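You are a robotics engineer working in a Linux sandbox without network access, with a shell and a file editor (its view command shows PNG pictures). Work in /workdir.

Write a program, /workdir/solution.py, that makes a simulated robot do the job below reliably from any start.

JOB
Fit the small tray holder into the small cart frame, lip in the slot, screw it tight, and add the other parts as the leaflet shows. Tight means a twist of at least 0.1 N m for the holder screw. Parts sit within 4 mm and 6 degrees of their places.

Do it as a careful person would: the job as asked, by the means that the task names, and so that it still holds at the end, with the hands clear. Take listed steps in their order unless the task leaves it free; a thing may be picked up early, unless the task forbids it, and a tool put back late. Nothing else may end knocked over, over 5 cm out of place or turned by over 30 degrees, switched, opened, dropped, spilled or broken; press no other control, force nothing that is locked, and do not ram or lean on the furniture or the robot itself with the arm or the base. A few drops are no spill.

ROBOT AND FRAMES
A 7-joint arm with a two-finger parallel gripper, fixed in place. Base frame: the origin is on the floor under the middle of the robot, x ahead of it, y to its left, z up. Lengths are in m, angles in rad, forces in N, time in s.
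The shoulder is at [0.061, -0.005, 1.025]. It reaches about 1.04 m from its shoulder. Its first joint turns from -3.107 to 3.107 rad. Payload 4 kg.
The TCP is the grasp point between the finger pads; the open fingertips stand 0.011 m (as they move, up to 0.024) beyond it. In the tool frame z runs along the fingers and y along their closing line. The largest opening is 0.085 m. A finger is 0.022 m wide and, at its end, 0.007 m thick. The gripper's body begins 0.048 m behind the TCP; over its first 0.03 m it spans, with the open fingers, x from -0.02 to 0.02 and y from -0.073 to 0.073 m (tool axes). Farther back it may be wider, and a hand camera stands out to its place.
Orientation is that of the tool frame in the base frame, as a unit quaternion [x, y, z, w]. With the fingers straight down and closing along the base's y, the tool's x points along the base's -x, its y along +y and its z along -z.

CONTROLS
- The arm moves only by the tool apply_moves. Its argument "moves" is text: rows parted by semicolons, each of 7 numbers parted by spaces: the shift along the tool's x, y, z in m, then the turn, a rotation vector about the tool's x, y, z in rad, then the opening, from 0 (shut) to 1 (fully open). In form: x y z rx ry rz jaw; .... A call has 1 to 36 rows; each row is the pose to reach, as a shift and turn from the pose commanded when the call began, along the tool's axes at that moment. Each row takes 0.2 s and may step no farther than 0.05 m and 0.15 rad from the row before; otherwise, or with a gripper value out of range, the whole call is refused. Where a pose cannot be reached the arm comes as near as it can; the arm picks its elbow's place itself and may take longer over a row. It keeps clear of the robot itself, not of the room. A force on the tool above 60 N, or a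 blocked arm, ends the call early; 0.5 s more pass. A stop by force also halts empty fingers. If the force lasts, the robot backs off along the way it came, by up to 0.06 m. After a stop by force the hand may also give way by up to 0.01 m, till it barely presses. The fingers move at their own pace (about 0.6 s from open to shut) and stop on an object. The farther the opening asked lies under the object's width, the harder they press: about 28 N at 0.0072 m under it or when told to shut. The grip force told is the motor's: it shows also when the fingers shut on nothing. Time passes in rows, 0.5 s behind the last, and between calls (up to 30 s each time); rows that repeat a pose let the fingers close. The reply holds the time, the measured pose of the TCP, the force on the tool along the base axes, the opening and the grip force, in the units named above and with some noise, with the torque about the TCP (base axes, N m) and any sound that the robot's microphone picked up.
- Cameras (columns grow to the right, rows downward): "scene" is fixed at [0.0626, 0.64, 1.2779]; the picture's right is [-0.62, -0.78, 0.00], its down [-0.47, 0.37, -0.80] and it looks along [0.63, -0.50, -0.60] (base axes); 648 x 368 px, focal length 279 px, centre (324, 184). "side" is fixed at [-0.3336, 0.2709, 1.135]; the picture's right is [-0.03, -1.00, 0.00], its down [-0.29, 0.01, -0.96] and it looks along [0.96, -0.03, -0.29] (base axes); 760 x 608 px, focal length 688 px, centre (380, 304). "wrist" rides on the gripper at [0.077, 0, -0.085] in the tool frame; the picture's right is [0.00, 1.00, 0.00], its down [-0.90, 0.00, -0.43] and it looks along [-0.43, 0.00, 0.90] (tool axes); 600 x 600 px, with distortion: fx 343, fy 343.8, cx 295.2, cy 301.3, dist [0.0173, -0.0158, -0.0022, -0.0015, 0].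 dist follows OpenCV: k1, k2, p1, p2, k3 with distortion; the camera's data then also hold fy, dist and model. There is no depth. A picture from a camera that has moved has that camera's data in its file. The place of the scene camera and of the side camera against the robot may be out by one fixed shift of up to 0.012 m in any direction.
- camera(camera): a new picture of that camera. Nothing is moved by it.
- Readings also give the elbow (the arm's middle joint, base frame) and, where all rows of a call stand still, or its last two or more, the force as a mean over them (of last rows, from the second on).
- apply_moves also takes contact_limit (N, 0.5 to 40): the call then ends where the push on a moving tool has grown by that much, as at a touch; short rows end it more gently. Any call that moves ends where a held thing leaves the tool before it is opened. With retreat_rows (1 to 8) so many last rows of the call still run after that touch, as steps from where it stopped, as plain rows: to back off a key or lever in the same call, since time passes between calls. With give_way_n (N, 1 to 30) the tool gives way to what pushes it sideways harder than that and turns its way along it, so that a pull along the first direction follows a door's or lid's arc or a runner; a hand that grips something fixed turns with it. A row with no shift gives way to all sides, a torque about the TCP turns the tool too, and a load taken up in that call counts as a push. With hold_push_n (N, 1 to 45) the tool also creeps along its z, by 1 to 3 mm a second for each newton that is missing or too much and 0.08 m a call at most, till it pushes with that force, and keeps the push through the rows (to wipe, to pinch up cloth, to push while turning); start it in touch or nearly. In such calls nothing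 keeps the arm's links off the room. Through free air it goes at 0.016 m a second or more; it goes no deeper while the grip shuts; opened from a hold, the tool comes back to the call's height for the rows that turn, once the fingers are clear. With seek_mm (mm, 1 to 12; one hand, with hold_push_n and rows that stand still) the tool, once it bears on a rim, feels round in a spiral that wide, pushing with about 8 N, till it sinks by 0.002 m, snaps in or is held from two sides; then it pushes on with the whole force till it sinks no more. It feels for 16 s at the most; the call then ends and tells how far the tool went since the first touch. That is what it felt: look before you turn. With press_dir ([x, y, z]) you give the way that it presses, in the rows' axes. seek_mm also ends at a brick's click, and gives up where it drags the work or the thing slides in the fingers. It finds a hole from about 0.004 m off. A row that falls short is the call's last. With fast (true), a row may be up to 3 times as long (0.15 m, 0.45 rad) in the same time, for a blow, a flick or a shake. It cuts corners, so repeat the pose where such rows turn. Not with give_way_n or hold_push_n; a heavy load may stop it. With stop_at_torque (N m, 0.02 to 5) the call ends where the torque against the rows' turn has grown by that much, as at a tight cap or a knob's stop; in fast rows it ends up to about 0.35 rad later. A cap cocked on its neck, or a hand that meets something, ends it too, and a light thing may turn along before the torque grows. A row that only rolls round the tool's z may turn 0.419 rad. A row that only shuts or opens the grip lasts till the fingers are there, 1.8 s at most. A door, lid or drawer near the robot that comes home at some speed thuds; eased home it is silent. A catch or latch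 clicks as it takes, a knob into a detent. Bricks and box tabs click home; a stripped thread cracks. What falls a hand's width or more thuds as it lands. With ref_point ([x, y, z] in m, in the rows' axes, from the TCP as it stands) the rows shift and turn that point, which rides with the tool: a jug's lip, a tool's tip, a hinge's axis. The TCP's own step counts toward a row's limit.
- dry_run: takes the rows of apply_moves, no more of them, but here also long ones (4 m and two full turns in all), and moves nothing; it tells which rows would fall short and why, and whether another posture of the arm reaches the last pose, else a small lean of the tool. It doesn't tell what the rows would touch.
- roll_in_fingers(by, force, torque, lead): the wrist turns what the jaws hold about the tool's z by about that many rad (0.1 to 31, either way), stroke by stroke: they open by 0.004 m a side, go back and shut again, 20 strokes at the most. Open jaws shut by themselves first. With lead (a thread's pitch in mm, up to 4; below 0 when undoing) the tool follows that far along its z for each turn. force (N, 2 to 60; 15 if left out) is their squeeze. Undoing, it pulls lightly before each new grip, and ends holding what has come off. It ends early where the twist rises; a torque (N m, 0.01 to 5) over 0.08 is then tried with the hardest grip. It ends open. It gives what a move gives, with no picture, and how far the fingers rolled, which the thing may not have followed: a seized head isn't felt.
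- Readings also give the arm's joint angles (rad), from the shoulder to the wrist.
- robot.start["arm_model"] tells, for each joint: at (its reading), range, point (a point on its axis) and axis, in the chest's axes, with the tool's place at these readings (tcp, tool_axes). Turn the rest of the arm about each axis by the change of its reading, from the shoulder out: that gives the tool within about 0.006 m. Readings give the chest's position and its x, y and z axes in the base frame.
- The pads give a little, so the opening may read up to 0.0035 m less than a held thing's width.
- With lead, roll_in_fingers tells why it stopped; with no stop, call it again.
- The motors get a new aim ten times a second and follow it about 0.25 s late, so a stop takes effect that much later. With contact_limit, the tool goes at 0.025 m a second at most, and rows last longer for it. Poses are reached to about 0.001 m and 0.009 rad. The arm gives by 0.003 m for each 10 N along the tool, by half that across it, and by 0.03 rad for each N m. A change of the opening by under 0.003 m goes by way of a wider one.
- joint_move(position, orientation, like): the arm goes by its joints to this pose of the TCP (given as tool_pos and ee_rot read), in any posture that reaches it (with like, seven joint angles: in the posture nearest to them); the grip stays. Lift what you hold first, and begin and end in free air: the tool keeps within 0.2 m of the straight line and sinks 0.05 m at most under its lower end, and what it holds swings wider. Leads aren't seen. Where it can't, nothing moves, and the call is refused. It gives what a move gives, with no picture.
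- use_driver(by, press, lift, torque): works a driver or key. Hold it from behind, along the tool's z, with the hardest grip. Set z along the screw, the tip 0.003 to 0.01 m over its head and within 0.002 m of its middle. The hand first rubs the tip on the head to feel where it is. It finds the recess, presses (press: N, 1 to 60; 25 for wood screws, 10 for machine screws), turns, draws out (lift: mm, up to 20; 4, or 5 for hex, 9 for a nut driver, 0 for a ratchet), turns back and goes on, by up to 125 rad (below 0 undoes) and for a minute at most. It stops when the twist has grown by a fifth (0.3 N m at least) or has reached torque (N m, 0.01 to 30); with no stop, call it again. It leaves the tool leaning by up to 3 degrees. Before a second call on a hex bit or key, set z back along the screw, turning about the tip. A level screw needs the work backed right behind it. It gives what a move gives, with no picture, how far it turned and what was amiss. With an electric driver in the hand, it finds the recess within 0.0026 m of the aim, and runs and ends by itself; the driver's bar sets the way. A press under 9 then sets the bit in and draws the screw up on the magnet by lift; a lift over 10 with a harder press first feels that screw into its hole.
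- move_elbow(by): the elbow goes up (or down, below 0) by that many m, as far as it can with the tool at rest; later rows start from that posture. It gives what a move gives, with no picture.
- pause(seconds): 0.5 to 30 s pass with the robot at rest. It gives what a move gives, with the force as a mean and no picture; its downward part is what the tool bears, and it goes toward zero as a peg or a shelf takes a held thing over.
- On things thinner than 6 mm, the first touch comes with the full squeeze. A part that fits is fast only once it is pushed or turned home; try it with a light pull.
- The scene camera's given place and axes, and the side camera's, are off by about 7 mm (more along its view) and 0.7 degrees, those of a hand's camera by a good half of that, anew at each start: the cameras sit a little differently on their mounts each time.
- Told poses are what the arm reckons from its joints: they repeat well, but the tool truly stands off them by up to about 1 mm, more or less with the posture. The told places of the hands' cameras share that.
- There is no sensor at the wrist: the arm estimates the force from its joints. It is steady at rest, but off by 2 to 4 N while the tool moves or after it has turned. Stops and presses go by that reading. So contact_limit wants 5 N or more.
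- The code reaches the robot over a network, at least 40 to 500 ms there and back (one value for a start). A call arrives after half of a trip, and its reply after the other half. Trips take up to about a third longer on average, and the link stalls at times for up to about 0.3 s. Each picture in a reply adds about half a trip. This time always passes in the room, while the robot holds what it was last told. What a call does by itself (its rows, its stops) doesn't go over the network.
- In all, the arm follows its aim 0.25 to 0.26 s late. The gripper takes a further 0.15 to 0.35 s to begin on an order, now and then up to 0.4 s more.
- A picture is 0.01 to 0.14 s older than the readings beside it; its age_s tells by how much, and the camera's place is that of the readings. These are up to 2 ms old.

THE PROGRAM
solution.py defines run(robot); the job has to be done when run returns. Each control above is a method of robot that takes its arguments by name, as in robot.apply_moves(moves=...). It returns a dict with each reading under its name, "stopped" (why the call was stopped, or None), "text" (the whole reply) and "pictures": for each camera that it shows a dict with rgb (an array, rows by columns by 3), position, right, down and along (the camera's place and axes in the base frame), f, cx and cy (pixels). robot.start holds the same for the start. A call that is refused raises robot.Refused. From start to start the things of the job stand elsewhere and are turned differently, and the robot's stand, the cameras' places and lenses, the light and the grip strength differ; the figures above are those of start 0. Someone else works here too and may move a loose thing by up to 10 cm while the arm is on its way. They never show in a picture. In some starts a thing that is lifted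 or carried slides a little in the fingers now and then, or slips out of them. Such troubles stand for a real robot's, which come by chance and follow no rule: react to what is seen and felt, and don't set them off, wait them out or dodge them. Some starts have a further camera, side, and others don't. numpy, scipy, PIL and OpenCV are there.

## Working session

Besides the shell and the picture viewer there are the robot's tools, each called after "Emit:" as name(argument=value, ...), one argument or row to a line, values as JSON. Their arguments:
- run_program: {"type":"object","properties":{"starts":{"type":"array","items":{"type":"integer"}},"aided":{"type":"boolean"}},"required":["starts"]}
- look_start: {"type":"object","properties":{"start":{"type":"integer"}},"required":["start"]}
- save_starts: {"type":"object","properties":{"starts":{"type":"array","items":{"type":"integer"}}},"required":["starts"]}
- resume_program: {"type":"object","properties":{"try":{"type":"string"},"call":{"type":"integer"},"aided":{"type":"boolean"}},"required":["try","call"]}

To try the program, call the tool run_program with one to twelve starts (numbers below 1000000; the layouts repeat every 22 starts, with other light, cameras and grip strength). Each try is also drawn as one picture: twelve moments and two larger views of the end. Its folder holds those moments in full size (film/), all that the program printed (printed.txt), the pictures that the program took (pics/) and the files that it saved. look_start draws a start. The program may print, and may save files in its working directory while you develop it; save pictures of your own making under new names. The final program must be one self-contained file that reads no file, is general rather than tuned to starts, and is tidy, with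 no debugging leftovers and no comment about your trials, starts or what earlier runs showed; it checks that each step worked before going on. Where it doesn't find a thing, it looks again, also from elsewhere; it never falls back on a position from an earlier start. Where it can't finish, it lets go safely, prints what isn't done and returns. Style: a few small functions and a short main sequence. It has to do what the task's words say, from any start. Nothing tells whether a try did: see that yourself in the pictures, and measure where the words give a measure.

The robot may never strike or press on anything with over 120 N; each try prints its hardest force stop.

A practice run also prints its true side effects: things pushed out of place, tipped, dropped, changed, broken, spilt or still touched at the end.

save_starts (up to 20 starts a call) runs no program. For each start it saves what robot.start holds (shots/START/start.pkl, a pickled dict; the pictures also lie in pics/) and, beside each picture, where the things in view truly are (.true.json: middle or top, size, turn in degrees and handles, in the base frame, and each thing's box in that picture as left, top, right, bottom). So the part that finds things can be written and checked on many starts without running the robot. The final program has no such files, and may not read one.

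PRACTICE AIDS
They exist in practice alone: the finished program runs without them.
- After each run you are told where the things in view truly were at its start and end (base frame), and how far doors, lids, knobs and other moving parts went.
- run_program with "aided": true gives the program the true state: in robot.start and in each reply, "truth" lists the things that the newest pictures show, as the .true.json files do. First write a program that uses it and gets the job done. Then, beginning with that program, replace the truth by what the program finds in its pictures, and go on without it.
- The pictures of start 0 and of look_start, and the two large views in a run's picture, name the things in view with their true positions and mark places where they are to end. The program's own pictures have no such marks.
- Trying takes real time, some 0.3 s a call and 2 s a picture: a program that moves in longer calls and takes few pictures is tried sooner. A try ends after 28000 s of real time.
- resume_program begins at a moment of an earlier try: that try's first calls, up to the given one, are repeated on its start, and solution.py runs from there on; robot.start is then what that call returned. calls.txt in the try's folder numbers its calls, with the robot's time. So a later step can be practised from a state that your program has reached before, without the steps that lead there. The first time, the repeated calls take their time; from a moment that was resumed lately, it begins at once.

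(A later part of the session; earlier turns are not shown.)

```bash
cd /workdir; cat dev/p7_job.py dev/p8_main.py
```

```text
# ---------------------------------------------------------------- looking round the bench

FRAME_LABEL = np.array([[(x, y, 83.7) for x in range(26, 62, 2)] for y in range(99, 109, 2)]) * MM
MOUNT_PLAY = (4, 4, 4, 0.5, 0.5, 0.5)
SURVEY = (-240, -50), (-470, -50), (-470, 200), (-240, 200), (0, 210), (260, 200), (490, 150), (490, -50), (260, -50), (0, -150)


class Bench:
    """Knows where the things are."""

    def __init__(self, robot):
        self.robot, self.arm, self.things = robot, Arm(robot), catalogue()
        (self.frame, self.block, self.leaflet, self.holder, self.tray, self.cup, self.foil,
         self.driver, self.strainer, self.clip, *self.screws) = self.things
        self.held = self.grip = self.planned = self.origin = None
        self.loose = list(SCREW_HOLES)

    def others(self, thing=None):
        known = [(t.shape, t.pose) for t in self.things if t.pose is not None and t is not thing]
        return known + [(SURROUNDS, self.frame.pose)]

    def bodies(self):
        """What rides with the tool."""
        return hand(np.eye(4), self.arm.width) + ([(self.held.shape, inv(self.grip.tool))] if self.held else [])

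    def route(self, goal):
        """The stops on the way to a pose: by high places near the robot if something is in between."""
        arm = self.arm
        bodies = self.bodies() + hand(np.eye(4), arm.opening)[:self.held is None]

        def snags(stops):
            path = [T for start, stop in zip([None] + stops, stops) for T in arm.path(stop, 60, start)]
            hits = collides(bodies, [arm.aim] + path, self.others(self.held), 7)
            return sum(not reachable(T) for T in path) + hits * (3 if stops[1:] else 1000)

        routes = [[goal]] + [[high_place(arm.aim, lean), high_place(goal, lean), goal] for lean in (1, 0.5, 0)]
        return next((stops for stops in routes if not snags(stops)), None) or min(routes, key=snags)

    def travel(self, goal, exactly=True):
        """Go to a pose through free air."""
        arm = self.arm
        for stop in self.route(goal):
            stopped = arm.move(stop, 40)
            if arm.short and not close(arm.at, stop, 20, 10):
                stopped = arm.move(high_place(arm.aim)) or arm.swing(high_place(stop)) or arm.move(stop)
            need(not stopped, stopped)
        if abs(arm.joints[2]) > 0.6:
            arm.read(self.robot.move_elbow(by=0.3))
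        if exactly and not close(arm.at, goal, 1.5, 1.2):
            arm.go(goal)

    def look_at(self, point, distance, roll=0, lean=0):
        """A list with one view of a point, or with none if the hand cannot get there."""
        T = viewpoint(point, distance, roll, lean)
        if T is None or collides(self.bodies(), [T, T], self.others(), 15):
            return []
        self.travel(T, exactly=False)
        return [self.arm.look()]

    def find_frame(self):
        """Find the frame, and tell its rear by the label there."""
        arm, frame, views = self.arm, self.frame, []

        def view_from_afar(point, distance):
            arm.swing(viewpoint(point, distance, lean=8))
            self.robot.pause(seconds=0.5)
            return arm.look()

        for azimuth in (30, -30, 0, 60, -60):
            views.append(view_from_afar(apply(deg(z=azimuth), (0.55, 0, BENCH_Z)), 500))
            T = max(matches(frame, frame.rests, views, (pose((0.45, 0, BENCH_Z)), 0.45, 0.8), []), key=lambda m: m.score).pose
            if len(views) > 1 and viewpoint(T[:3, 3], 400) is not None:
                view = view_from_afar(T[:3, 3], 400)
                fits = [fit(FRAME, U, [view], play=(15, 15, 5, 0, 0, 5), reach=16) for U in turns(T, 90)]
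                T, share = max(fits, key=lambda f: f[1] + 2 * sample(view.tones, view.project(apply(f[0], FRAME_LABEL)))[..., 0].std())
                if share > 0.5:
                    frame.pose = pose((BENCH_Z - T[2, 3]) * UP) @ T
                    return view
        raise Fault("the frame is not to be seen")

    def take_stock(self):
        """Measure the frame from all sides, which also tells how the camera sits, and find everything else."""
        frame, views = self.frame, [self.find_frame()]
        for distance, roll, lean in ((330, 55, -10), (330, -125, 0), (330, 125, 0), (300, 0, 32)):
            views += self.look_at(apply(frame.pose, UP * 0.05), distance, roll, lean)
            frame.pose, _ = fit(FRAME, frame.pose, views, reach=16, mount_play=MOUNT_PLAY)
        for x, y in SURVEY:
            views += self.look_at((frame.pose @ mm(x, y))[:3, 3], 380)
        frame.pose, share = fit(FRAME, frame.pose, views, mount_play=MOUNT_PLAY)
        need(share > 0.5, "the frame could not be measured")
        block = frame.pose @ mm(-275, 100)
        self.block.pose, _ = fit(BLOCK, block, nearest_views(views, BLOCK, block, []), reach=16)
        for thing in self.things[2:]:
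            area = (frame.pose @ mm(0, 300), 0.36, 0.2) if thing is self.leaflet else (frame.pose @ mm(0, 80), 0.59, 0.32)
            match = best_match(thing, matches(thing, thing.rests, views, area, self.others()), views, self.others())
            thing.pose = match and match.pose
        for thing in self.things[3:]:
            if thing.pose is None:
                self.seek(thing)

    def seek(self, thing):
        """Look for a thing anew: where it was last, then all over the bench."""
        points, last = [(self.frame.pose @ mm(x, y))[:3, 3] for x, y in ((0, 0), *SURVEY)], None
        if thing.pose is not None:
            last = np.r_[thing.middle()[:2], BENCH_Z + 0.04]
            points = [last] + sorted(points, key=lambda point: norm(point - last)) + [last]
        self.arm.opening = 85
        for point in points:
            views = [view for roll, lean in ((-100, -12), (0, 22), (100, -12)) for view in self.look_at(point, 300, roll, lean)]
            if match := views and search(thing, point, point is last, views, self.others(thing)[:-1]):
                thing.pose = thing.spun(match.pose)
                thing.seated = any(thing.near(seat, 12 + 4 * thing.wobble, 40) for seat in thing.seats)
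                return
        raise Fault(f"the {thing.name} is not to be seen")

    def confirm(self, thing):
        """Look at a thing: False if it is not where it is thought to be; else its pose is refined."""
        view, others = self.arm.look(), self.others(thing)
        if thing.blurs(thing.pose) or len(view.outline(thing.shape, thing.pose, others)) < 20:
            return True
        T, share = thing.refit([view], others)
        if share > 0.52:
            thing.pose = T
        return share > 0.52


# ---------------------------------------------------------------- handling

TRIES = 6


class Worker(Bench):
    def pick(self, thing, grip, slant=UP):
        arm = self.arm
        arm.opening = grip.free
        self.travel(cruise(thing.pose @ grip.tool @ STAND_OFF, hand(np.eye(4), grip.free), slant, thing.top(thing.pose)))
        arm.ease(thing.pose @ grip.tool @ STAND_OFF)
        need(self.confirm(thing), f"the {thing.name} is not where it was")
        arm.go(thing.pose @ grip.tool @ STAND_OFF)
        need(arm.feel(thing.pose @ grip.tool, 3) < 2.5, f"something is in the way to the {thing.name}")
        need(arm.jaw(grip.squeeze) > min(0.5 * grip.width, 4), f"the fingers missed the {thing.name}")
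        tool = grip.tool @ pose((inv(thing.pose @ grip.tool) @ arm.at)[:3, 3] * [1, 0, 1])
        if thing is self.clip and upright(thing.pose):
            tool = squared(thing.shape, tool, arm.width)
        self.held, self.planned, self.grip = thing, grip, grip._replace(tool=tool)
        self.origin = thing.pose, self.frame if thing.seated else None
        thing.home = thing.pose if thing.home is None else thing.home

    def check_hold(self):
        """See that the held thing is still there, and how it sits in the fingers; returns the view."""
        arm, thing, view = self.arm, self.held, self.arm.look()
        thing.pose, share = thing.in_hand(arm.at @ inv(self.grip.tool), arm.at @ mm(z=fingertip(arm.width) - 5), view, self.others(thing))
        self.grip = self.grip._replace(tool=inv(thing.pose) @ arm.at)
        if arm.width < min(0.5 * self.grip.width, 4) or (self.grip.squeeze and share < 0.45):
            self.held = None
            raise Fault(f"the {thing.name} left the fingers")
        return view

    def lift(self, slant=UP):
        out = self.held.pose[:3, 2] if self.held.seated else slant
        self.arm.ease(pose(out * self.held.rise * MM) @ self.arm.aim, 15)
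        self.held.seated = False
        self.arm.go(cruise(self.arm.aim, self.bodies(), slant), 15)

    def line_up(self, goal, base, height):
        """Hold the thing so many mm over its goal and look at both; returns the corrected goal."""
        self.arm.ease(mm(z=height + 5) @ goal @ self.grip.tool)
        view = self.check_hold()
        if base:
            T, share = fit(base.shape, base.pose, [view], self.others(base), (1, 1, 0, 0, 0, 0.1), pose(goal[:3, 3]), 12)
            if share > 0.52:
                goal, base.pose = T @ inv(base.pose) @ goal, T
        self.arm.go(mm(z=height) @ goal @ self.grip.tool, 5)
        return goal

    def approach(self, goals, seated):
        """Take the held thing over the goal that best suits its hold; returns that goal and the slant to leave by."""
        thing = self.held
        for _ in range(3):
            ways = [(access(thing, T, self.planned, self.others(thing), seated), T) for T in goals]
            way, goal = min(ways, key=lambda pair: pair[0].cost)
            need(way.cost < np.inf, f"the {thing.name} cannot be put there as it is held")
            thing.seats += (goal,) * seated
            self.travel(cruise(mm(z=thing.rise) @ goal @ self.grip.tool, self.bodies(), way.slant))
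            self.check_hold()
            if close(self.grip.tool, self.planned.tool, 6, 6):
                break
            self.planned = self.grip
        return goal, way.slant

    def place(self, goals, base=None):
        """Lower the held thing onto the bench, or into its seat in `base`, and let go."""
        arm, thing = self.arm, self.held
        goal, slant = self.approach(goals, base is not None)
        for _ in range(3):
            goal = self.line_up(goal, base, thing.rise - 5)
            arm.heard = ""
            gap = arm.feel(goal @ self.grip.tool, 2)
            if gap > thing.drop + 1.5 and thing.parking is not None:
                gap = arm.seek_hole(goal @ self.grip.tool)
            if gap < thing.drop + 1.5 and ((thing, base) != (self.clip, self.frame) or arm.snap_in(goal @ self.grip.tool)):
                return self.release(goal, base is not None, slant)
        raise Fault(f"the {thing.name} does not go down into its place")

    def drag(self, goal, slant):
        """Slide the held thing over the bench, and let go."""
        for T in track(self.arm.aim, mm(z=1) @ goal @ self.grip.tool)[4::4]:
            self.arm.ease(T, 15)
        self.release(goal, False, slant)

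    def release(self, goal, seated, slant=UP):
        """Let go, draw back, and see that the thing stays at the goal."""
        arm, thing = self.arm, self.held
        arm.heard = ""
        arm.jaw(self.grip.free)
        thing.pose, thing.seated, self.held = goal, seated, None
        thing.seats += (goal,) * seated
        arm.go(arm.aim @ STAND_OFF, 8)
        seen = self.confirm(thing)
        arm.go(cruise(arm.aim, self.bodies(), slant, thing.top(goal)), 20)
        if not (seen and thing.sits(goal)) or "pop" in arm.heard:
            raise Astray(f"the {thing.name} does not sit as it should")

    def bring(self, thing, goals, base=None, holds=None):
        """Take a thing to one of the goals; False if there is no way to do so."""
        for _ in range(3):
            moves = plan(thing, holds or thing.grips, goals, self.others(thing), base is not None)
            if not moves:
                return False
            move = moves[0]
            self.pick(thing, move.grip, move.slant_out)
            if not move.slide:
                self.lift(move.slant_out)
            if len(moves) == 1:
                self.place(goals, base)
                return True
            with suppress(Astray):
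                if move.slide:
                    self.drag(move.goal, move.slant_in)
                else:
                    self.place([move.goal])
            self.seek(thing)
        return False

    def clear_spots(self, thing, T):
        """Free spots for a thing near a pose, outside the frame."""
        return list(islice((U for U in free_spots(thing.shape, T, self.others(thing), 18) if not self.in_frame(U)), 60))

    def set_aside(self, thing):
        """Take a thing to where it is easier to get at: upright into its hole in the block, or else into the open.

        What lies face down is tilted until it tips over by itself.
        """
        if thing.parking is not None and self.bring(thing, turns(self.block.pose @ thing.parking, 1), self.block):
            return
        ways = [(thing.laid(), thing.grips)]
        if thing.parking is not None:
            ways += [(mm(z=2) @ thing.laid(), thing.rough_grips(self.frame.pose, *kind)) for kind in (FROM_ALL_SIDES, ALONG_A_WALL)]
        if thing.pose[2, 2] < -0.3:
            ways[0] = mm(z=3) @ thing.laid(lying(thing.shape, 120 if thing.pose[2, 2] < -0.9 else 25)), thing.grips
        with suppress(Astray):
            need(any(self.bring(thing, self.clear_spots(thing, T), holds=holds) for T, holds in ways if holds),
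                 f"the hand cannot get at the {thing.name}")
        self.seek(thing)

    def in_frame(self, T):
        return abs(apply(inv(self.frame.pose), T[:3, 3])[:2]).max() < 126 * MM

    def put(self, thing, base, seat, holds=None):
        """Put a thing into its seat in another, unless it sits there."""
        for _ in range(5):
            goals = turns(base.pose @ seat, thing.symmetry)
            if (thing.seated and thing.sits(goals[0]) and thing is not self.clip) or self.bring(thing, goals, base, holds):
                return
            self.set_aside(thing)
        raise Fault(f"the {thing.name} cannot be brought in")

    def let_go(self):
        """Set down what is held, where it is safe, and draw the hand back."""
        arm, thing = self.arm, self.held
        with suppress(Fault, self.robot.Refused):
            if thing:
                self.check_hold()
                goals, base = ([self.origin[0]], self.origin[1])
                if thing.parking is not None and upright(goals[0]):
                    goals, base = turns(self.block.pose @ thing.parking, 1), self.block
                arm.ease(cruise(arm.aim, self.bodies()))
                self.place(goals, base)
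        with suppress(Fault, self.robot.Refused):
            if self.held:
                arm.feel(pose((BENCH_Z - lowest(self.bodies(), arm.aim)) * UP) @ arm.aim, 3, 6)
        if thing:
            thing.pose, self.held = arm.at @ inv(self.grip.tool) if self.held else thing.pose, None
            arm.jaw(self.grip.free)
        if lowest(self.bodies(), arm.aim) < CRUISE_Z - 2 * MM:
            arm.feel(arm.aim @ STAND_OFF, 5, 15)
            arm.feel(cruise(arm.aim, self.bodies(), arm.aim[:3, 2] / arm.aim[2, 2]), 5, 15)

    def withdraw(self):
        """Let go of everything and take the hand well clear of the work."""
        with suppress(Fault, self.robot.Refused):
            self.let_go()
            self.travel(high_place(self.arm.aim))

    def attempt(self, step, thing, *details):
        """Do a step with a thing; after a mishap, find the thing again and start over."""
        for tries in range(1, TRIES + 1):
            try:
                return step(thing, *details)
            except (Fault, self.robot.Refused):
                self.let_go()
                if tries == TRIES:
                    raise
            self.seek(thing)

    # ------------------------------------------------------------ the steps of the job

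    def clear_frame(self):
        """Take out the parts that lie in the frame, where the holder would shut them in."""
        def ease_of_grip(thing):
            return min(access(thing, thing.pose, grip, self.others(thing), False).cost for grip in thing.grips)

        while inside := [thing for thing in self.things if thing.grips and self.in_frame(thing.pose)]:
            self.attempt(self.set_aside, min(inside, key=ease_of_grip) if inside[1:] else inside[0])

    def start_screw(self, screw, hole):
        """Put a screw into its hole and run it down with the fingers."""
        arm = self.arm
        if not (screw.seated and self.in_frame(screw.pose)):
            self.put(screw, self.frame, hole)
        self.pick(screw, min(FROM_ABOVE, key=lambda grip: strain(screw.pose @ grip.tool)))
        start, depth, stopped = arm.aim, 0, ""
        for _ in range(8):
            reply = self.robot.roll_in_fingers(by=14, force=15, torque=0.04, lead=PITCH)
            stopped, depth = arm.read(reply), min(depth + PITCH * reply["fingers rolled"] / (2 * np.pi), THREAD)
            if "twist" in stopped:
                break
            if stopped:
                arm.jaw(self.grip.free)
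                arm.feel(mm(z=-depth) @ start, 2)
        self.release(self.frame.pose @ hole @ mm(z=-THREAD), True)
        need("twist" in stopped, f"the {screw.name} does not run down")

    def tighten(self, hole):
        """Turn the screw in a hole with the held screwdriver until the twist is reached."""
        arm = self.arm
        head = min(turns(self.frame.pose @ hole @ mm(z=22 - THREAD), 1), key=lambda T: strain(T @ self.grip.tool))
        self.travel(cruise(head @ self.grip.tool, self.bodies()))
        for _ in range(4):
            self.check_hold()
            need(close(self.grip.tool, self.planned.tool, 10, 30) and self.grip.tool[2, 2] < -np.cos(4 * DEG),
                 "the screwdriver sits askew in the fingers")
            head = self.line_up(head, self.frame, 6)
            arm.go(mm(z=6) @ head @ pose(turn=turn_of(self.planned.tool)) @ pose(-inv(self.grip.tool)[:3, 3]), 5)
            stopped = arm.read(self.robot.use_driver(by=20, press=10, lift=4, torque=0.4))
            arm.ease(mm(z=15) @ arm.aim, 20)
            if "twist" in stopped:
                return
        raise Fault("a screw does not get tight")

    def drive_screws(self, driver):
        """Stand the screwdriver in the clip's hole, so that it can be taken from behind, and tighten the screws."""
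        if self.loose:
            if not driver.seated:
                self.put(driver, self.frame, DRIVER_STAND, [grip for grip in driver.grips if not grip.cost])
            stand = max(turns(self.frame.pose @ DRIVER_STAND, 1), key=lambda T: T[:3, 0] @ driver.pose[:3, 0])
            self.pick(driver, min(FROM_BEHIND, key=lambda grip: strain(driver.pose @ grip.tool)))
            self.lift()
            while self.loose:
                self.tighten(self.loose[-1])
                self.loose.pop()
            self.place([stand], self.frame)

    def put_back(self, thing):
        if thing.seated or not close(thing.pose @ pose(thing.shape.middle), thing.home @ pose(thing.shape.middle), 20, 15):
            need(self.bring(thing, [thing.home]), f"the {thing.name} cannot be put back")


def steps(w):
    return [
        ("find the parts", w.take_stock),
        ("clear the frame", w.clear_frame),
        ("fit the holder", lambda: w.attempt(w.put, w.holder, w.frame, mm(z=47))),
        ("put in the first screw", lambda: w.attempt(w.start_screw, w.screws[0], SCREW_HOLES[0])),
        ("put in the second screw", lambda: w.attempt(w.start_screw, w.screws[1], SCREW_HOLES[1])),
        ("tighten the screws", lambda: w.attempt(w.drive_screws, w.driver)),
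        ("put the screwdriver back", lambda: w.attempt(w.put_back, w.driver)),
        ("hang in the cup", lambda: w.attempt(w.put, w.cup, w.holder, mm(z=-26.8))),
        ("lay in the foil insert", lambda: w.attempt(w.put, w.foil, w.holder, mm(z=-25.3))),
        ("lay on the drip tray", lambda: w.attempt(w.put, w.tray, w.holder, mm(z=18.9))),
        ("put in the strainer", lambda: w.attempt(w.put, w.strainer, w.tray, mm(z=-5))),
        ("push in the hose clip", lambda: w.attempt(w.put, w.clip, w.frame, CLIP_HOLE, PRESSING))]


def run(robot):
    worker = Worker(robot)
    todo = steps(worker)
    try:
        while todo:
            todo[0][1]()
            del todo[0]
    except (Fault, robot.Refused) as trouble:
        print(f"Stopped: {trouble}. Not done: {', '.join(name for name, _ in todo)}.")
    worker.withdraw()
```

```bash
cd /workdir; cat dev/p1_geom.py dev/p2_shapes.py dev/p4_arm.py
```

```text
"""Assemble the grease catcher: holder, two screws, cup, foil, tray, strainer, clip."""
from collections import namedtuple
from contextlib import suppress
from dataclasses import dataclass
from functools import lru_cache
from itertools import islice, product

import cv2
import numpy as np
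from scipy.spatial import ConvexHull
from scipy.spatial.transform import Rotation

MM = 0.001
DEG = np.pi / 180
BENCH_Z = 0.74
UP = np.array([0.0, 0.0, 1.0])
SHOULDER = np.array([0.061, -0.005, 1.025])
UPPER_ARM, FOREARM, HAND_LENGTH = 0.4208, 0.3143, 0.3095


# ---------------------------------------------------------------- poses (4 x 4)

def pose(shift=(0, 0, 0), turn=(0, 0, 0)):
    T = np.eye(4)
    T[:3, :3] = Rotation.from_rotvec(np.array(turn, float)).as_matrix()
    T[:3, 3] = shift
    return T


def mm(x=0.0, y=0.0, z=0.0):
    return pose(np.array([x, y, z]) * MM)


def deg(x=0.0, y=0.0, z=0.0):
    return pose(turn=np.array([x, y, z]) * DEG)


def inv(T):
    return np.linalg.inv(T)


def apply(T, points):
    return np.asarray(points) @ T[:3, :3].T + T[:3, 3]


def turn_of(T):
    return Rotation.from_matrix(T[:3, :3]).as_rotvec()


def norm(v):
    return np.linalg.norm(v, axis=-1)


def unit(v):
    return v / np.maximum(norm(v), 1e-12)[..., None]


def wrap(angle):
    return (angle + np.pi) % (2 * np.pi) - np.pi


def upright(T):
    return T[2, 2] > 0.95


def close(A, B, shift, turn):
    """Whether two poses agree within so many mm and degrees."""
    return norm((A - B)[:3, 3]) < shift * MM and norm(turn_of(inv(A) @ B)) < turn * DEG


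# ---------------------------------------------------------------- shapes (drawn in mm)

def oblong(x0, x1, y0, y1, z):
    return [(x0, y0, z), (x1, y0, z), (x1, y1, z), (x0, y1, z)]


def box(x0, x1, y0, y1, z0, z1):
    return oblong(x0, x1, y0, y1, z0) + oblong(x0, x1, y0, y1, z1)


def rim(x, y, z):
    return oblong(-x, x, -y, y, z)


def ring(r, z, x=0.0, y=0.0):
    return [(x + r * np.cos(a), y + r * np.sin(a), z) for a in np.arange(24) * 15 * DEG]


def handle(*sections):
    """Rounded squares, each given by its half width and height."""
    return [(0.92 * r * x / k, 0.99 * r * y / k, z) for r, z in sections for x, y, _ in ring(1, 0)
            for k in [np.linalg.norm((x, y), 2.9)]]


def mirrored(*solids, axis=0):
    return list(solids) + [np.array(s) * (1 - 2 * np.eye(3)[axis]) for s in solids]


def pan(x0, y0, x1, y1, z):
    """A floor and four walls that slope outward."""
    return ([box(-x0, x0, -y0, y0, 0, 1)] + mirrored(oblong(x0 - 1, x0, -y0, y0, 0) + oblong(x1 - 1, x1, -y1, y1, z))
            + mirrored(oblong(-x0, x0, y0 - 1, y0, 0) + oblong(-x1, x1, y1 - 1, y1, z), axis=1))


def flange(x0, y0, x1, y1, z0, z1):
    return mirrored(box(x0, x1, -y1, y1, z0, z1)) + mirrored(box(-x0, x0, y0, y1, z0, z1), axis=1)


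def hull_edges(hull):
    """The edges of a convex hull, each with the normals of its two faces."""
    normals = hull.equations[:, :3]
    for i, neighbours in enumerate(hull.neighbors):
        for k, j in enumerate(neighbours):
            if i < j and normals[i] @ normals[j] < 0.9999:
                a, b = hull.points[np.delete(hull.simplices[i], k)]
                yield a, b, normals[i], normals[j]


class Shape:
    """Convex solids. Pictures show the outline of `solids`, and `marks`, but not of `faint` solids."""

    def __init__(self, solids=(), marks=(), faint=(), step=4.0):
        hulls = [ConvexHull(np.array(s, float) * MM) for s in list(solids) + list(faint)]
        self.planes = [np.unique(h.equations.round(7), axis=0) for h in hulls]
        self.bounds = [(h.min_bound[:, None], h.max_bound[:, None]) for h in hulls]
        rows = []
        for i, hull in enumerate(hulls):
            found = np.vstack([self.sample(*edge, step) for edge in hull_edges(hull)])
            points, _, a, b = np.hsplit(found, 4)
            seam = np.minimum(self.distance(points + (4 * a - b) * 5e-5), self.distance(points + (4 * b - a) * 5e-5))
            found[(seam < 0) | (i >= len(solids)), 6:] = 0
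            rows.append(found)
        self.solids = [np.vstack([hull.points, found[:, :3]]) for hull, found in zip(hulls, rows)]
        for mark in marks:
            mark = np.array(mark, float) * MM
            rows += [self.sample(a, b, UP, -UP, step) for a, b in zip(mark, np.roll(mark, -1, 0))]
        self.points, self.tangents, self.face_a, self.face_b = np.hsplit(np.vstack(rows), 4)
        self.middle = (self.points.min(0) + self.points.max(0)) / 2
        self.radius = norm(self.points - self.middle).max()

    @staticmethod
    def sample(a, b, face_a, face_b, step):
        n = max(1, round(norm(b - a) / (step * MM)))
        points = a + (b - a) * (np.arange(n)[:, None] + 0.5) / n
        return np.hstack([points, np.tile(np.r_[unit(b - a), face_a, face_b], (n, 1))])

    def distance(self, points):
        """How far each point is outside the shape, at the least."""
        return np.min([(p[:, :3] @ points.T + p[:, 3:]).max(0) for p in self.planes], axis=0)

    def cuts(self, starts, ends, margin):
        """Which of the lines from starts to ends come within a margin of the shape."""
        cut = np.zeros(len(starts), bool)
        low, high = np.minimum(starts.T, ends.T, order="C") - margin, np.maximum(starts.T, ends.T, order="C") + margin
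        for p, (least, most) in zip(self.planes, self.bounds):
            near = np.flatnonzero(((low < most) & (high > least)).all(0))
            if len(near):
                slope = p[:, :3] @ (ends[near] - starts[near]).T + 1e-12
                meets = (margin - p[:, :3] @ starts[near].T - p[:, 3:]) / slope
                cut[near] |= np.where(slope < 0, meets, 0).max(0, initial=0) < np.where(slope > 0, meets, 1).min(0, initial=1)
        return cut

    def hides(self, points, eye):
        return self.cuts(points, points + 0.9 * (eye - points), -0.1 * MM)

    def outline(self, eye):
        """Indices of the points that show as an edge from the eye."""
        sight = eye - self.points
        index = np.flatnonzero((sight * self.face_a).sum(1) * (sight * self.face_b).sum(1) < 0)
        return index[~self.hides(self.points[index], eye)]


FRAME = Shape(
    [box(-120, 120, -115, -86, 81.7, 83.7), box(-120, 120, -115, -113, 57, 83.7),
     box(-120, 120, 92.5, 115, 81.7, 83.7), box(-120, 120, 113, 115, 10.5, 83.7)]
    + mirrored(box(94.8, 120, -84.3, 84.3, 82, 84), box(118, 120, -100, 100, 10.5, 84),
               *mirrored(box(120, 122, 94, 117, 0, 110), box(99, 122, 115, 117, 0, 110), axis=1)),
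    marks=[ring(3, 83.4, -58, -99), ring(3, 83.4, 58, -99), ring(4.1, 84, 106, 0), oblong(-21, 21, 101.2, 105.8, 83.4),
           [(26, 103.5, 83.7), (35.7, 109, 83.7), (35.7, 98, 83.7)]],
    faint=mirrored(*mirrored(box(122, 144, 94, 114, 0, 5), axis=1)))
HOLDER = Shape(
    [box(-85, 85, 78.3, 104.2, 37.7, 39.4), box(-85, 85, 78.3, 80, 37.7, 52.6)]
    + mirrored(box(-65.5, 65.5, 40.2, 48, 0, 1.5), axis=1)
    + mirrored(box(83.5, 85, -74, 80, 37.7, 57.3), box(65.5, 85, -80.7, 80, 37.7, 39.4),
               box(46.3, 85, -111.2, -80.7, 37.7, 39.4), box(68.4, 83, -79.5, -78, 37.7, 46),
               box(64, 65.5, -48, 48, 0, 39.4), box(50.5, 65.5, -48, 48, 0, 1.5)),
    marks=[ring(4, 39.2, -58, -99.2), ring(4, 39.2, 58, -99.2), oblong(-72.5, -32, 86.4, 98.5, 39.4)],
    faint=[box(-19, 19, 102.7, 104.2, 26, 38)])
CUP = Shape(flange(46.8, 36.8, 55, 45, 28.3, 30), faint=pan(40.7, 31.5, 48, 38, 28.3))
FOIL = Shape(marks=[rim(48.5, 38.5, 33), rim(42.7, 32.7, 33)],
             faint=flange(42.7, 32.7, 48.5, 38.5, 32, 33) + pan(38.3, 28.3, 43.7, 33.7, 32))
TRAY = Shape([box(-23.2, 23.2, -73.2, -62.8, 22, 45.3)],
             marks=[rim(81, 76, 31), rim(60.7, 57.6, 21.9), rim(38, 36, 2.2), ring(10.3, 2.2)],
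             faint=pan(39, 37, 61.7, 58.6, 21) + flange(60.7, 57.6, 81, 76, 20.5, 21.9) + flange(80, 75, 81, 76, 21, 31))
SCREW = Shape([ring(5, 16) + ring(5, 20) + ring(4.6, 21.9), ring(2.3, 0) + ring(2.85, 0.8) + ring(2.85, 16)],
              marks=[ring(4.6, 22)], step=1.5)
STRAINER = Shape([ring(20, 7) + ring(20, 9), ring(6.6, 9) + ring(6.6, 27) + ring(5.8, 28)],
                 faint=[ring(8, 0) + ring(8, 7)], step=2)
CLIP = Shape([box(-8.7, 8.7, -13.7, 13.7, 8.6, 17), ring(3.3, 0) + ring(3.3, 8.6)]
             + mirrored(box(-8.7, 8.7, 8, 13.7, 17, 34.5), box(-8.7, 8.7, 5, 13.7, 29.3, 34.5), axis=1), step=2)
BLOCK = Shape(marks=[rim(100.3, 26.3, 14), ring(9.8, 14, 68), ring(4.2, 14, 18), ring(3, 14, -28), ring(3, 14, -72)],
              faint=[box(-100, 100, -26, 26, 0, 14), *(ring(4, 14, x, y) + ring(4, 17.1, x, y) for x, y in ((93, 19), (-93, -19)))])
DRIVER = Shape([ring(0.5, 0) + ring(2.5, 3) + ring(2.5, 103), handle((8, 103), (12, 105.5), (12.6, 110), (12.2, 127)),
                handle((12.2, 127), (14.2, 135), (15.8, 147), (16.3, 165), (16.3, 188), (15.7, 197), (12.6, 201.5), (6, 204.3))],
               marks=[ring(2.7, 15), handle((12.4, 127)), handle((16.5, 187.8))], step=3)
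LEAFLET = Shape(marks=[[(-210, 0, 1), (210, 0, 1), (210, 134, 265), (-210, 134, 265)]],
                faint=[oblong(-210, 210, 0, 200, 0) + oblong(-210, 210, 135, 140, 265)], step=10)
SURROUNDS = Shape(faint=mirrored(box(596, 900, -500, 450, -2, 0))
                  + [box(-600, 600, -500, -242, -2, 0), box(-900, 900, 455, 700, 0, 900), box(332, 850, 302, 455, 0, 150)], step=30)




# ---------------------------------------------------------------- the arm

class Fault(Exception):
    """A step did not work out."""


class Astray(Fault):
    """A thing did not stay as it was put."""


def need(condition, trouble):
    if not condition:
        raise Fault(trouble)


def fingertip(width):
    """How far the fingertips stand beyond the TCP (mm) at an opening (mm)."""
    return np.sqrt(57.15 ** 2 - (width / 2 - 5.4) ** 2) - 32.45


@lru_cache(None)
def fingers(width):
    h, t = width / 2, fingertip(width)
    return Shape(faint=mirrored(
        box(-11, 11, h, h + 7.5, t - 20, t), box(-11, 11, h, h + 14, t - 38, t - 22) + oblong(-7, 7, h, h + 12, t - 6),
        oblong(-14, 14, h, h + 18, t - 36) + oblong(-20, 20, h, h + 21, t - 44) + oblong(-14, 14, h, h + 32, t - 46)
        + oblong(-20, 20, 6, 24, -95) + box(-14, 14, 6, 68, -95, -62 - h / 3), axis=1)
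        + [box(-20, 20, -40, 40, -95, -55), ring(39, -75) + ring(39, -100)], step=5)


WRIST = Shape(faint=[ring(40, -88) + ring(52, -97) + ring(52, -330), box(40, 104, -24, 24, -130, -76)], step=10)


def hand(T, width):
    return [(fingers(round(width)), T), (WRIST, T)]


def facing(heading):
    """Fingers straight down, with the camera toward a heading (degrees)."""
    return deg(z=heading) @ deg(x=180)


def polar(T):
    """A tool pose as azimuth, radius, height, roll against the azimuth, and lean about two axes."""
    x, y, _ = T[:3, 3] - SHOULDER
    quat = Rotation.from_matrix((T @ facing(0))[:3, :3]).as_quat()
    azimuth, heading = np.arctan2(y, x), 2 * np.arctan2(quat[2], quat[3])
    return np.r_[azimuth, np.hypot(x, y), T[2, 3], wrap(heading - azimuth), turn_of(facing(heading / DEG).T @ T)[:2]]


def from_polar(azimuth, radius, height, roll, *lean):
    return (pose(SHOULDER * [1, 1, 0], azimuth * UP) @ pose((radius, 0, height))
            @ facing(roll / DEG) @ pose(turn=(*lean, 0)))


def reachable(T):
    """Whether the arm, elbow up, takes a tool pose well inside its joints' ranges."""
    wrist = T[:3, 3] - HAND_LENGTH * T[:3, 2] - SHOULDER
    span = norm(wrist)
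    if not 0.258 < span < 0.728 or abs(polar(T)[3]) > 3.0:
        return False
    pitch = np.arccos(wrist[2] / span) + np.arccos((span ** 2 + FOREARM ** 2 - UPPER_ARM ** 2) / (2 * span * FOREARM))
    R = (pose(turn=np.arctan2(wrist[1], wrist[0]) * UP) @ pose(turn=(0, pitch, 0))).T @ T
    return abs(np.arctan2(R[1, 2], R[0, 2])) < 1.9 and R[2, 2] > np.cos(1.97) and abs(np.arctan2(R[2, 1], R[2, 0])) < 3.0


def viewpoint(point, distance, roll=0, lean=0):
    """A tool pose that shows a point from a distance (mm), leaning as near to `lean` as the arm reaches."""
    x, y, _ = point - SHOULDER
    for more in sorted(range(-25, 61, 5), key=abs):
        T = (pose(point, np.arctan2(y, x) * UP) @ deg(y=-lean - more) @ facing(roll)
             @ mm(0.12 * distance - 77, 0, 85 - distance))
        if reachable(T):
            return T


class Arm:
    """Moves, grips and looks. `at` is the measured pose of the tool and `aim` the commanded one."""

    def __init__(self, robot):
        self.robot, self.mount, self.opening, self.aim, self.heard = robot, np.eye(4), 85, None, ""
        self.read(robot.start)

    def read(self, reply):
        self.at = pose(reply["tool_pos"], Rotation.from_quat(reply["ee_rot"]).as_rotvec())
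        self.width, self.joints = reply["grip_width"] / MM, reply["joint angles"]
        self.short = any(key.startswith("out of reach") for key in reply)
        self.heard += str(reply.get("heard") or "")
        aim = self.at if self.aim is None else self.aim
        self.aim = (pose(np.clip((aim - self.at)[:3, 3], -0.6 * MM, 0.6 * MM)) @ self.at
                    @ pose(turn=np.clip(turn_of(inv(self.at) @ aim), -0.006, 0.006)))
        return reply.get("stopped") or ""

    def rows(self, poses, **options):
        steps = [inv(self.aim) @ T for T in poses]
        moves = "; ".join(" ".join(f"{v:.6f}" for v in (*T[:3, 3], *turn_of(T), self.opening / 85)) for T in steps)
        reply = self.robot.apply_moves(moves=moves, **options)
        self.aim = poses[-1]
        return self.read(reply)

    def path(self, goal, step, start=None):
        """Poses that lead to the goal round the robot's column, without overwinding the wrist."""
        a, b = polar(self.aim if start is None else start), polar(goal)
        if start is None:
            a[3] = b[3] + wrap(a[3] - b[3]) if abs(wrap(a[3] - b[3])) < 0.15 else self.joints[6] + wrap(a[3] - self.joints[6])
        change = b - a
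        shift = norm(change[:3] * [max(a[1], b[1]), 1, 1])
        turn = np.hypot(change[0] + change[3], norm(change[4:]))
        count = int(max(shift / (step * MM), turn / 0.11)) + 1
        return [from_polar(*(a + change * k / count)) for k in range(1, count + 1)]

    def move(self, goal, step=35, **options):
        """Go toward a pose in steps of so many mm; returns why the arm was stopped, if it was."""
        while True:
            poses = self.path(goal, step) + [goal]
            stopped = self.rows(poses[:26], **options)
            if stopped or self.short or len(poses) <= 26:
                return stopped

    def go(self, goal, step=35, **options):
        """Go to a pose that has to be reached."""
        for _ in range(3):
            stopped = self.move(goal, step, **options)
            need(not stopped, stopped)
            if close(self.at, goal, 1.5, 1.2):
                return
        raise Fault("a pose is out of reach")

    def feel(self, goal, step, limit=8):
        """Go toward a pose until something is touched; returns how many mm are left."""
        left = np.inf
        while True:
            self.move(goal, step, contact_limit=limit)
            before, left = left, norm((self.at - goal)[:3, 3]) / MM
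            if left < 1.5 or left > before - 2:
                return left

    def ease(self, goal, limit=10):
        """Go gently to a pose that has to be reached."""
        need(self.feel(goal, 5, limit) < 3, "the hand met something on its way")

    def seek_hole(self, goal):
        """Feel for a hole under the held thing and push it in; returns how many mm it stays over the goal."""
        self.rows([self.aim] * 3, hold_push_n=8, seek_mm=3, press_dir=(-UP @ self.aim[:3, :3]).tolist())
        gap = (self.at - goal)[2, 3] / MM
        self.rows([mm(z=3) @ self.aim])
        return gap

    def snap_in(self, goal):
        """Press the held thing home, with the arm as a spring; returns whether it has snapped."""
        self.rows([mm(z=-depth) @ goal for depth in (1, 4, 6, 8, 10, 10, 10, 6, 3)])
        return self.heard.endswith("snap")

    def swing(self, goal):
        """Go to a pose in free air by the joints, so that the elbow stands straight up."""
        azimuth, _, _, roll, *_ = polar(goal).tolist()
        reply = self.robot.joint_move(position=goal[:3, 3].tolist(), like=[azimuth, 0.4, 0, 1.4, 0, 1.3, roll],
                                      orientation=Rotation.from_matrix(goal[:3, :3]).as_quat().tolist())
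        self.aim = goal
        return self.read(reply)

    def jaw(self, opening):
        self.opening = opening
        if self.rows([self.aim]):
            self.rows([self.aim] * 4)
        return self.width

    def look(self):
        picture = self.robot.camera(camera="wrist")["pictures"]["wrist"]
        return View(picture, self.mount, hand(self.at, self.width)[:1])
```

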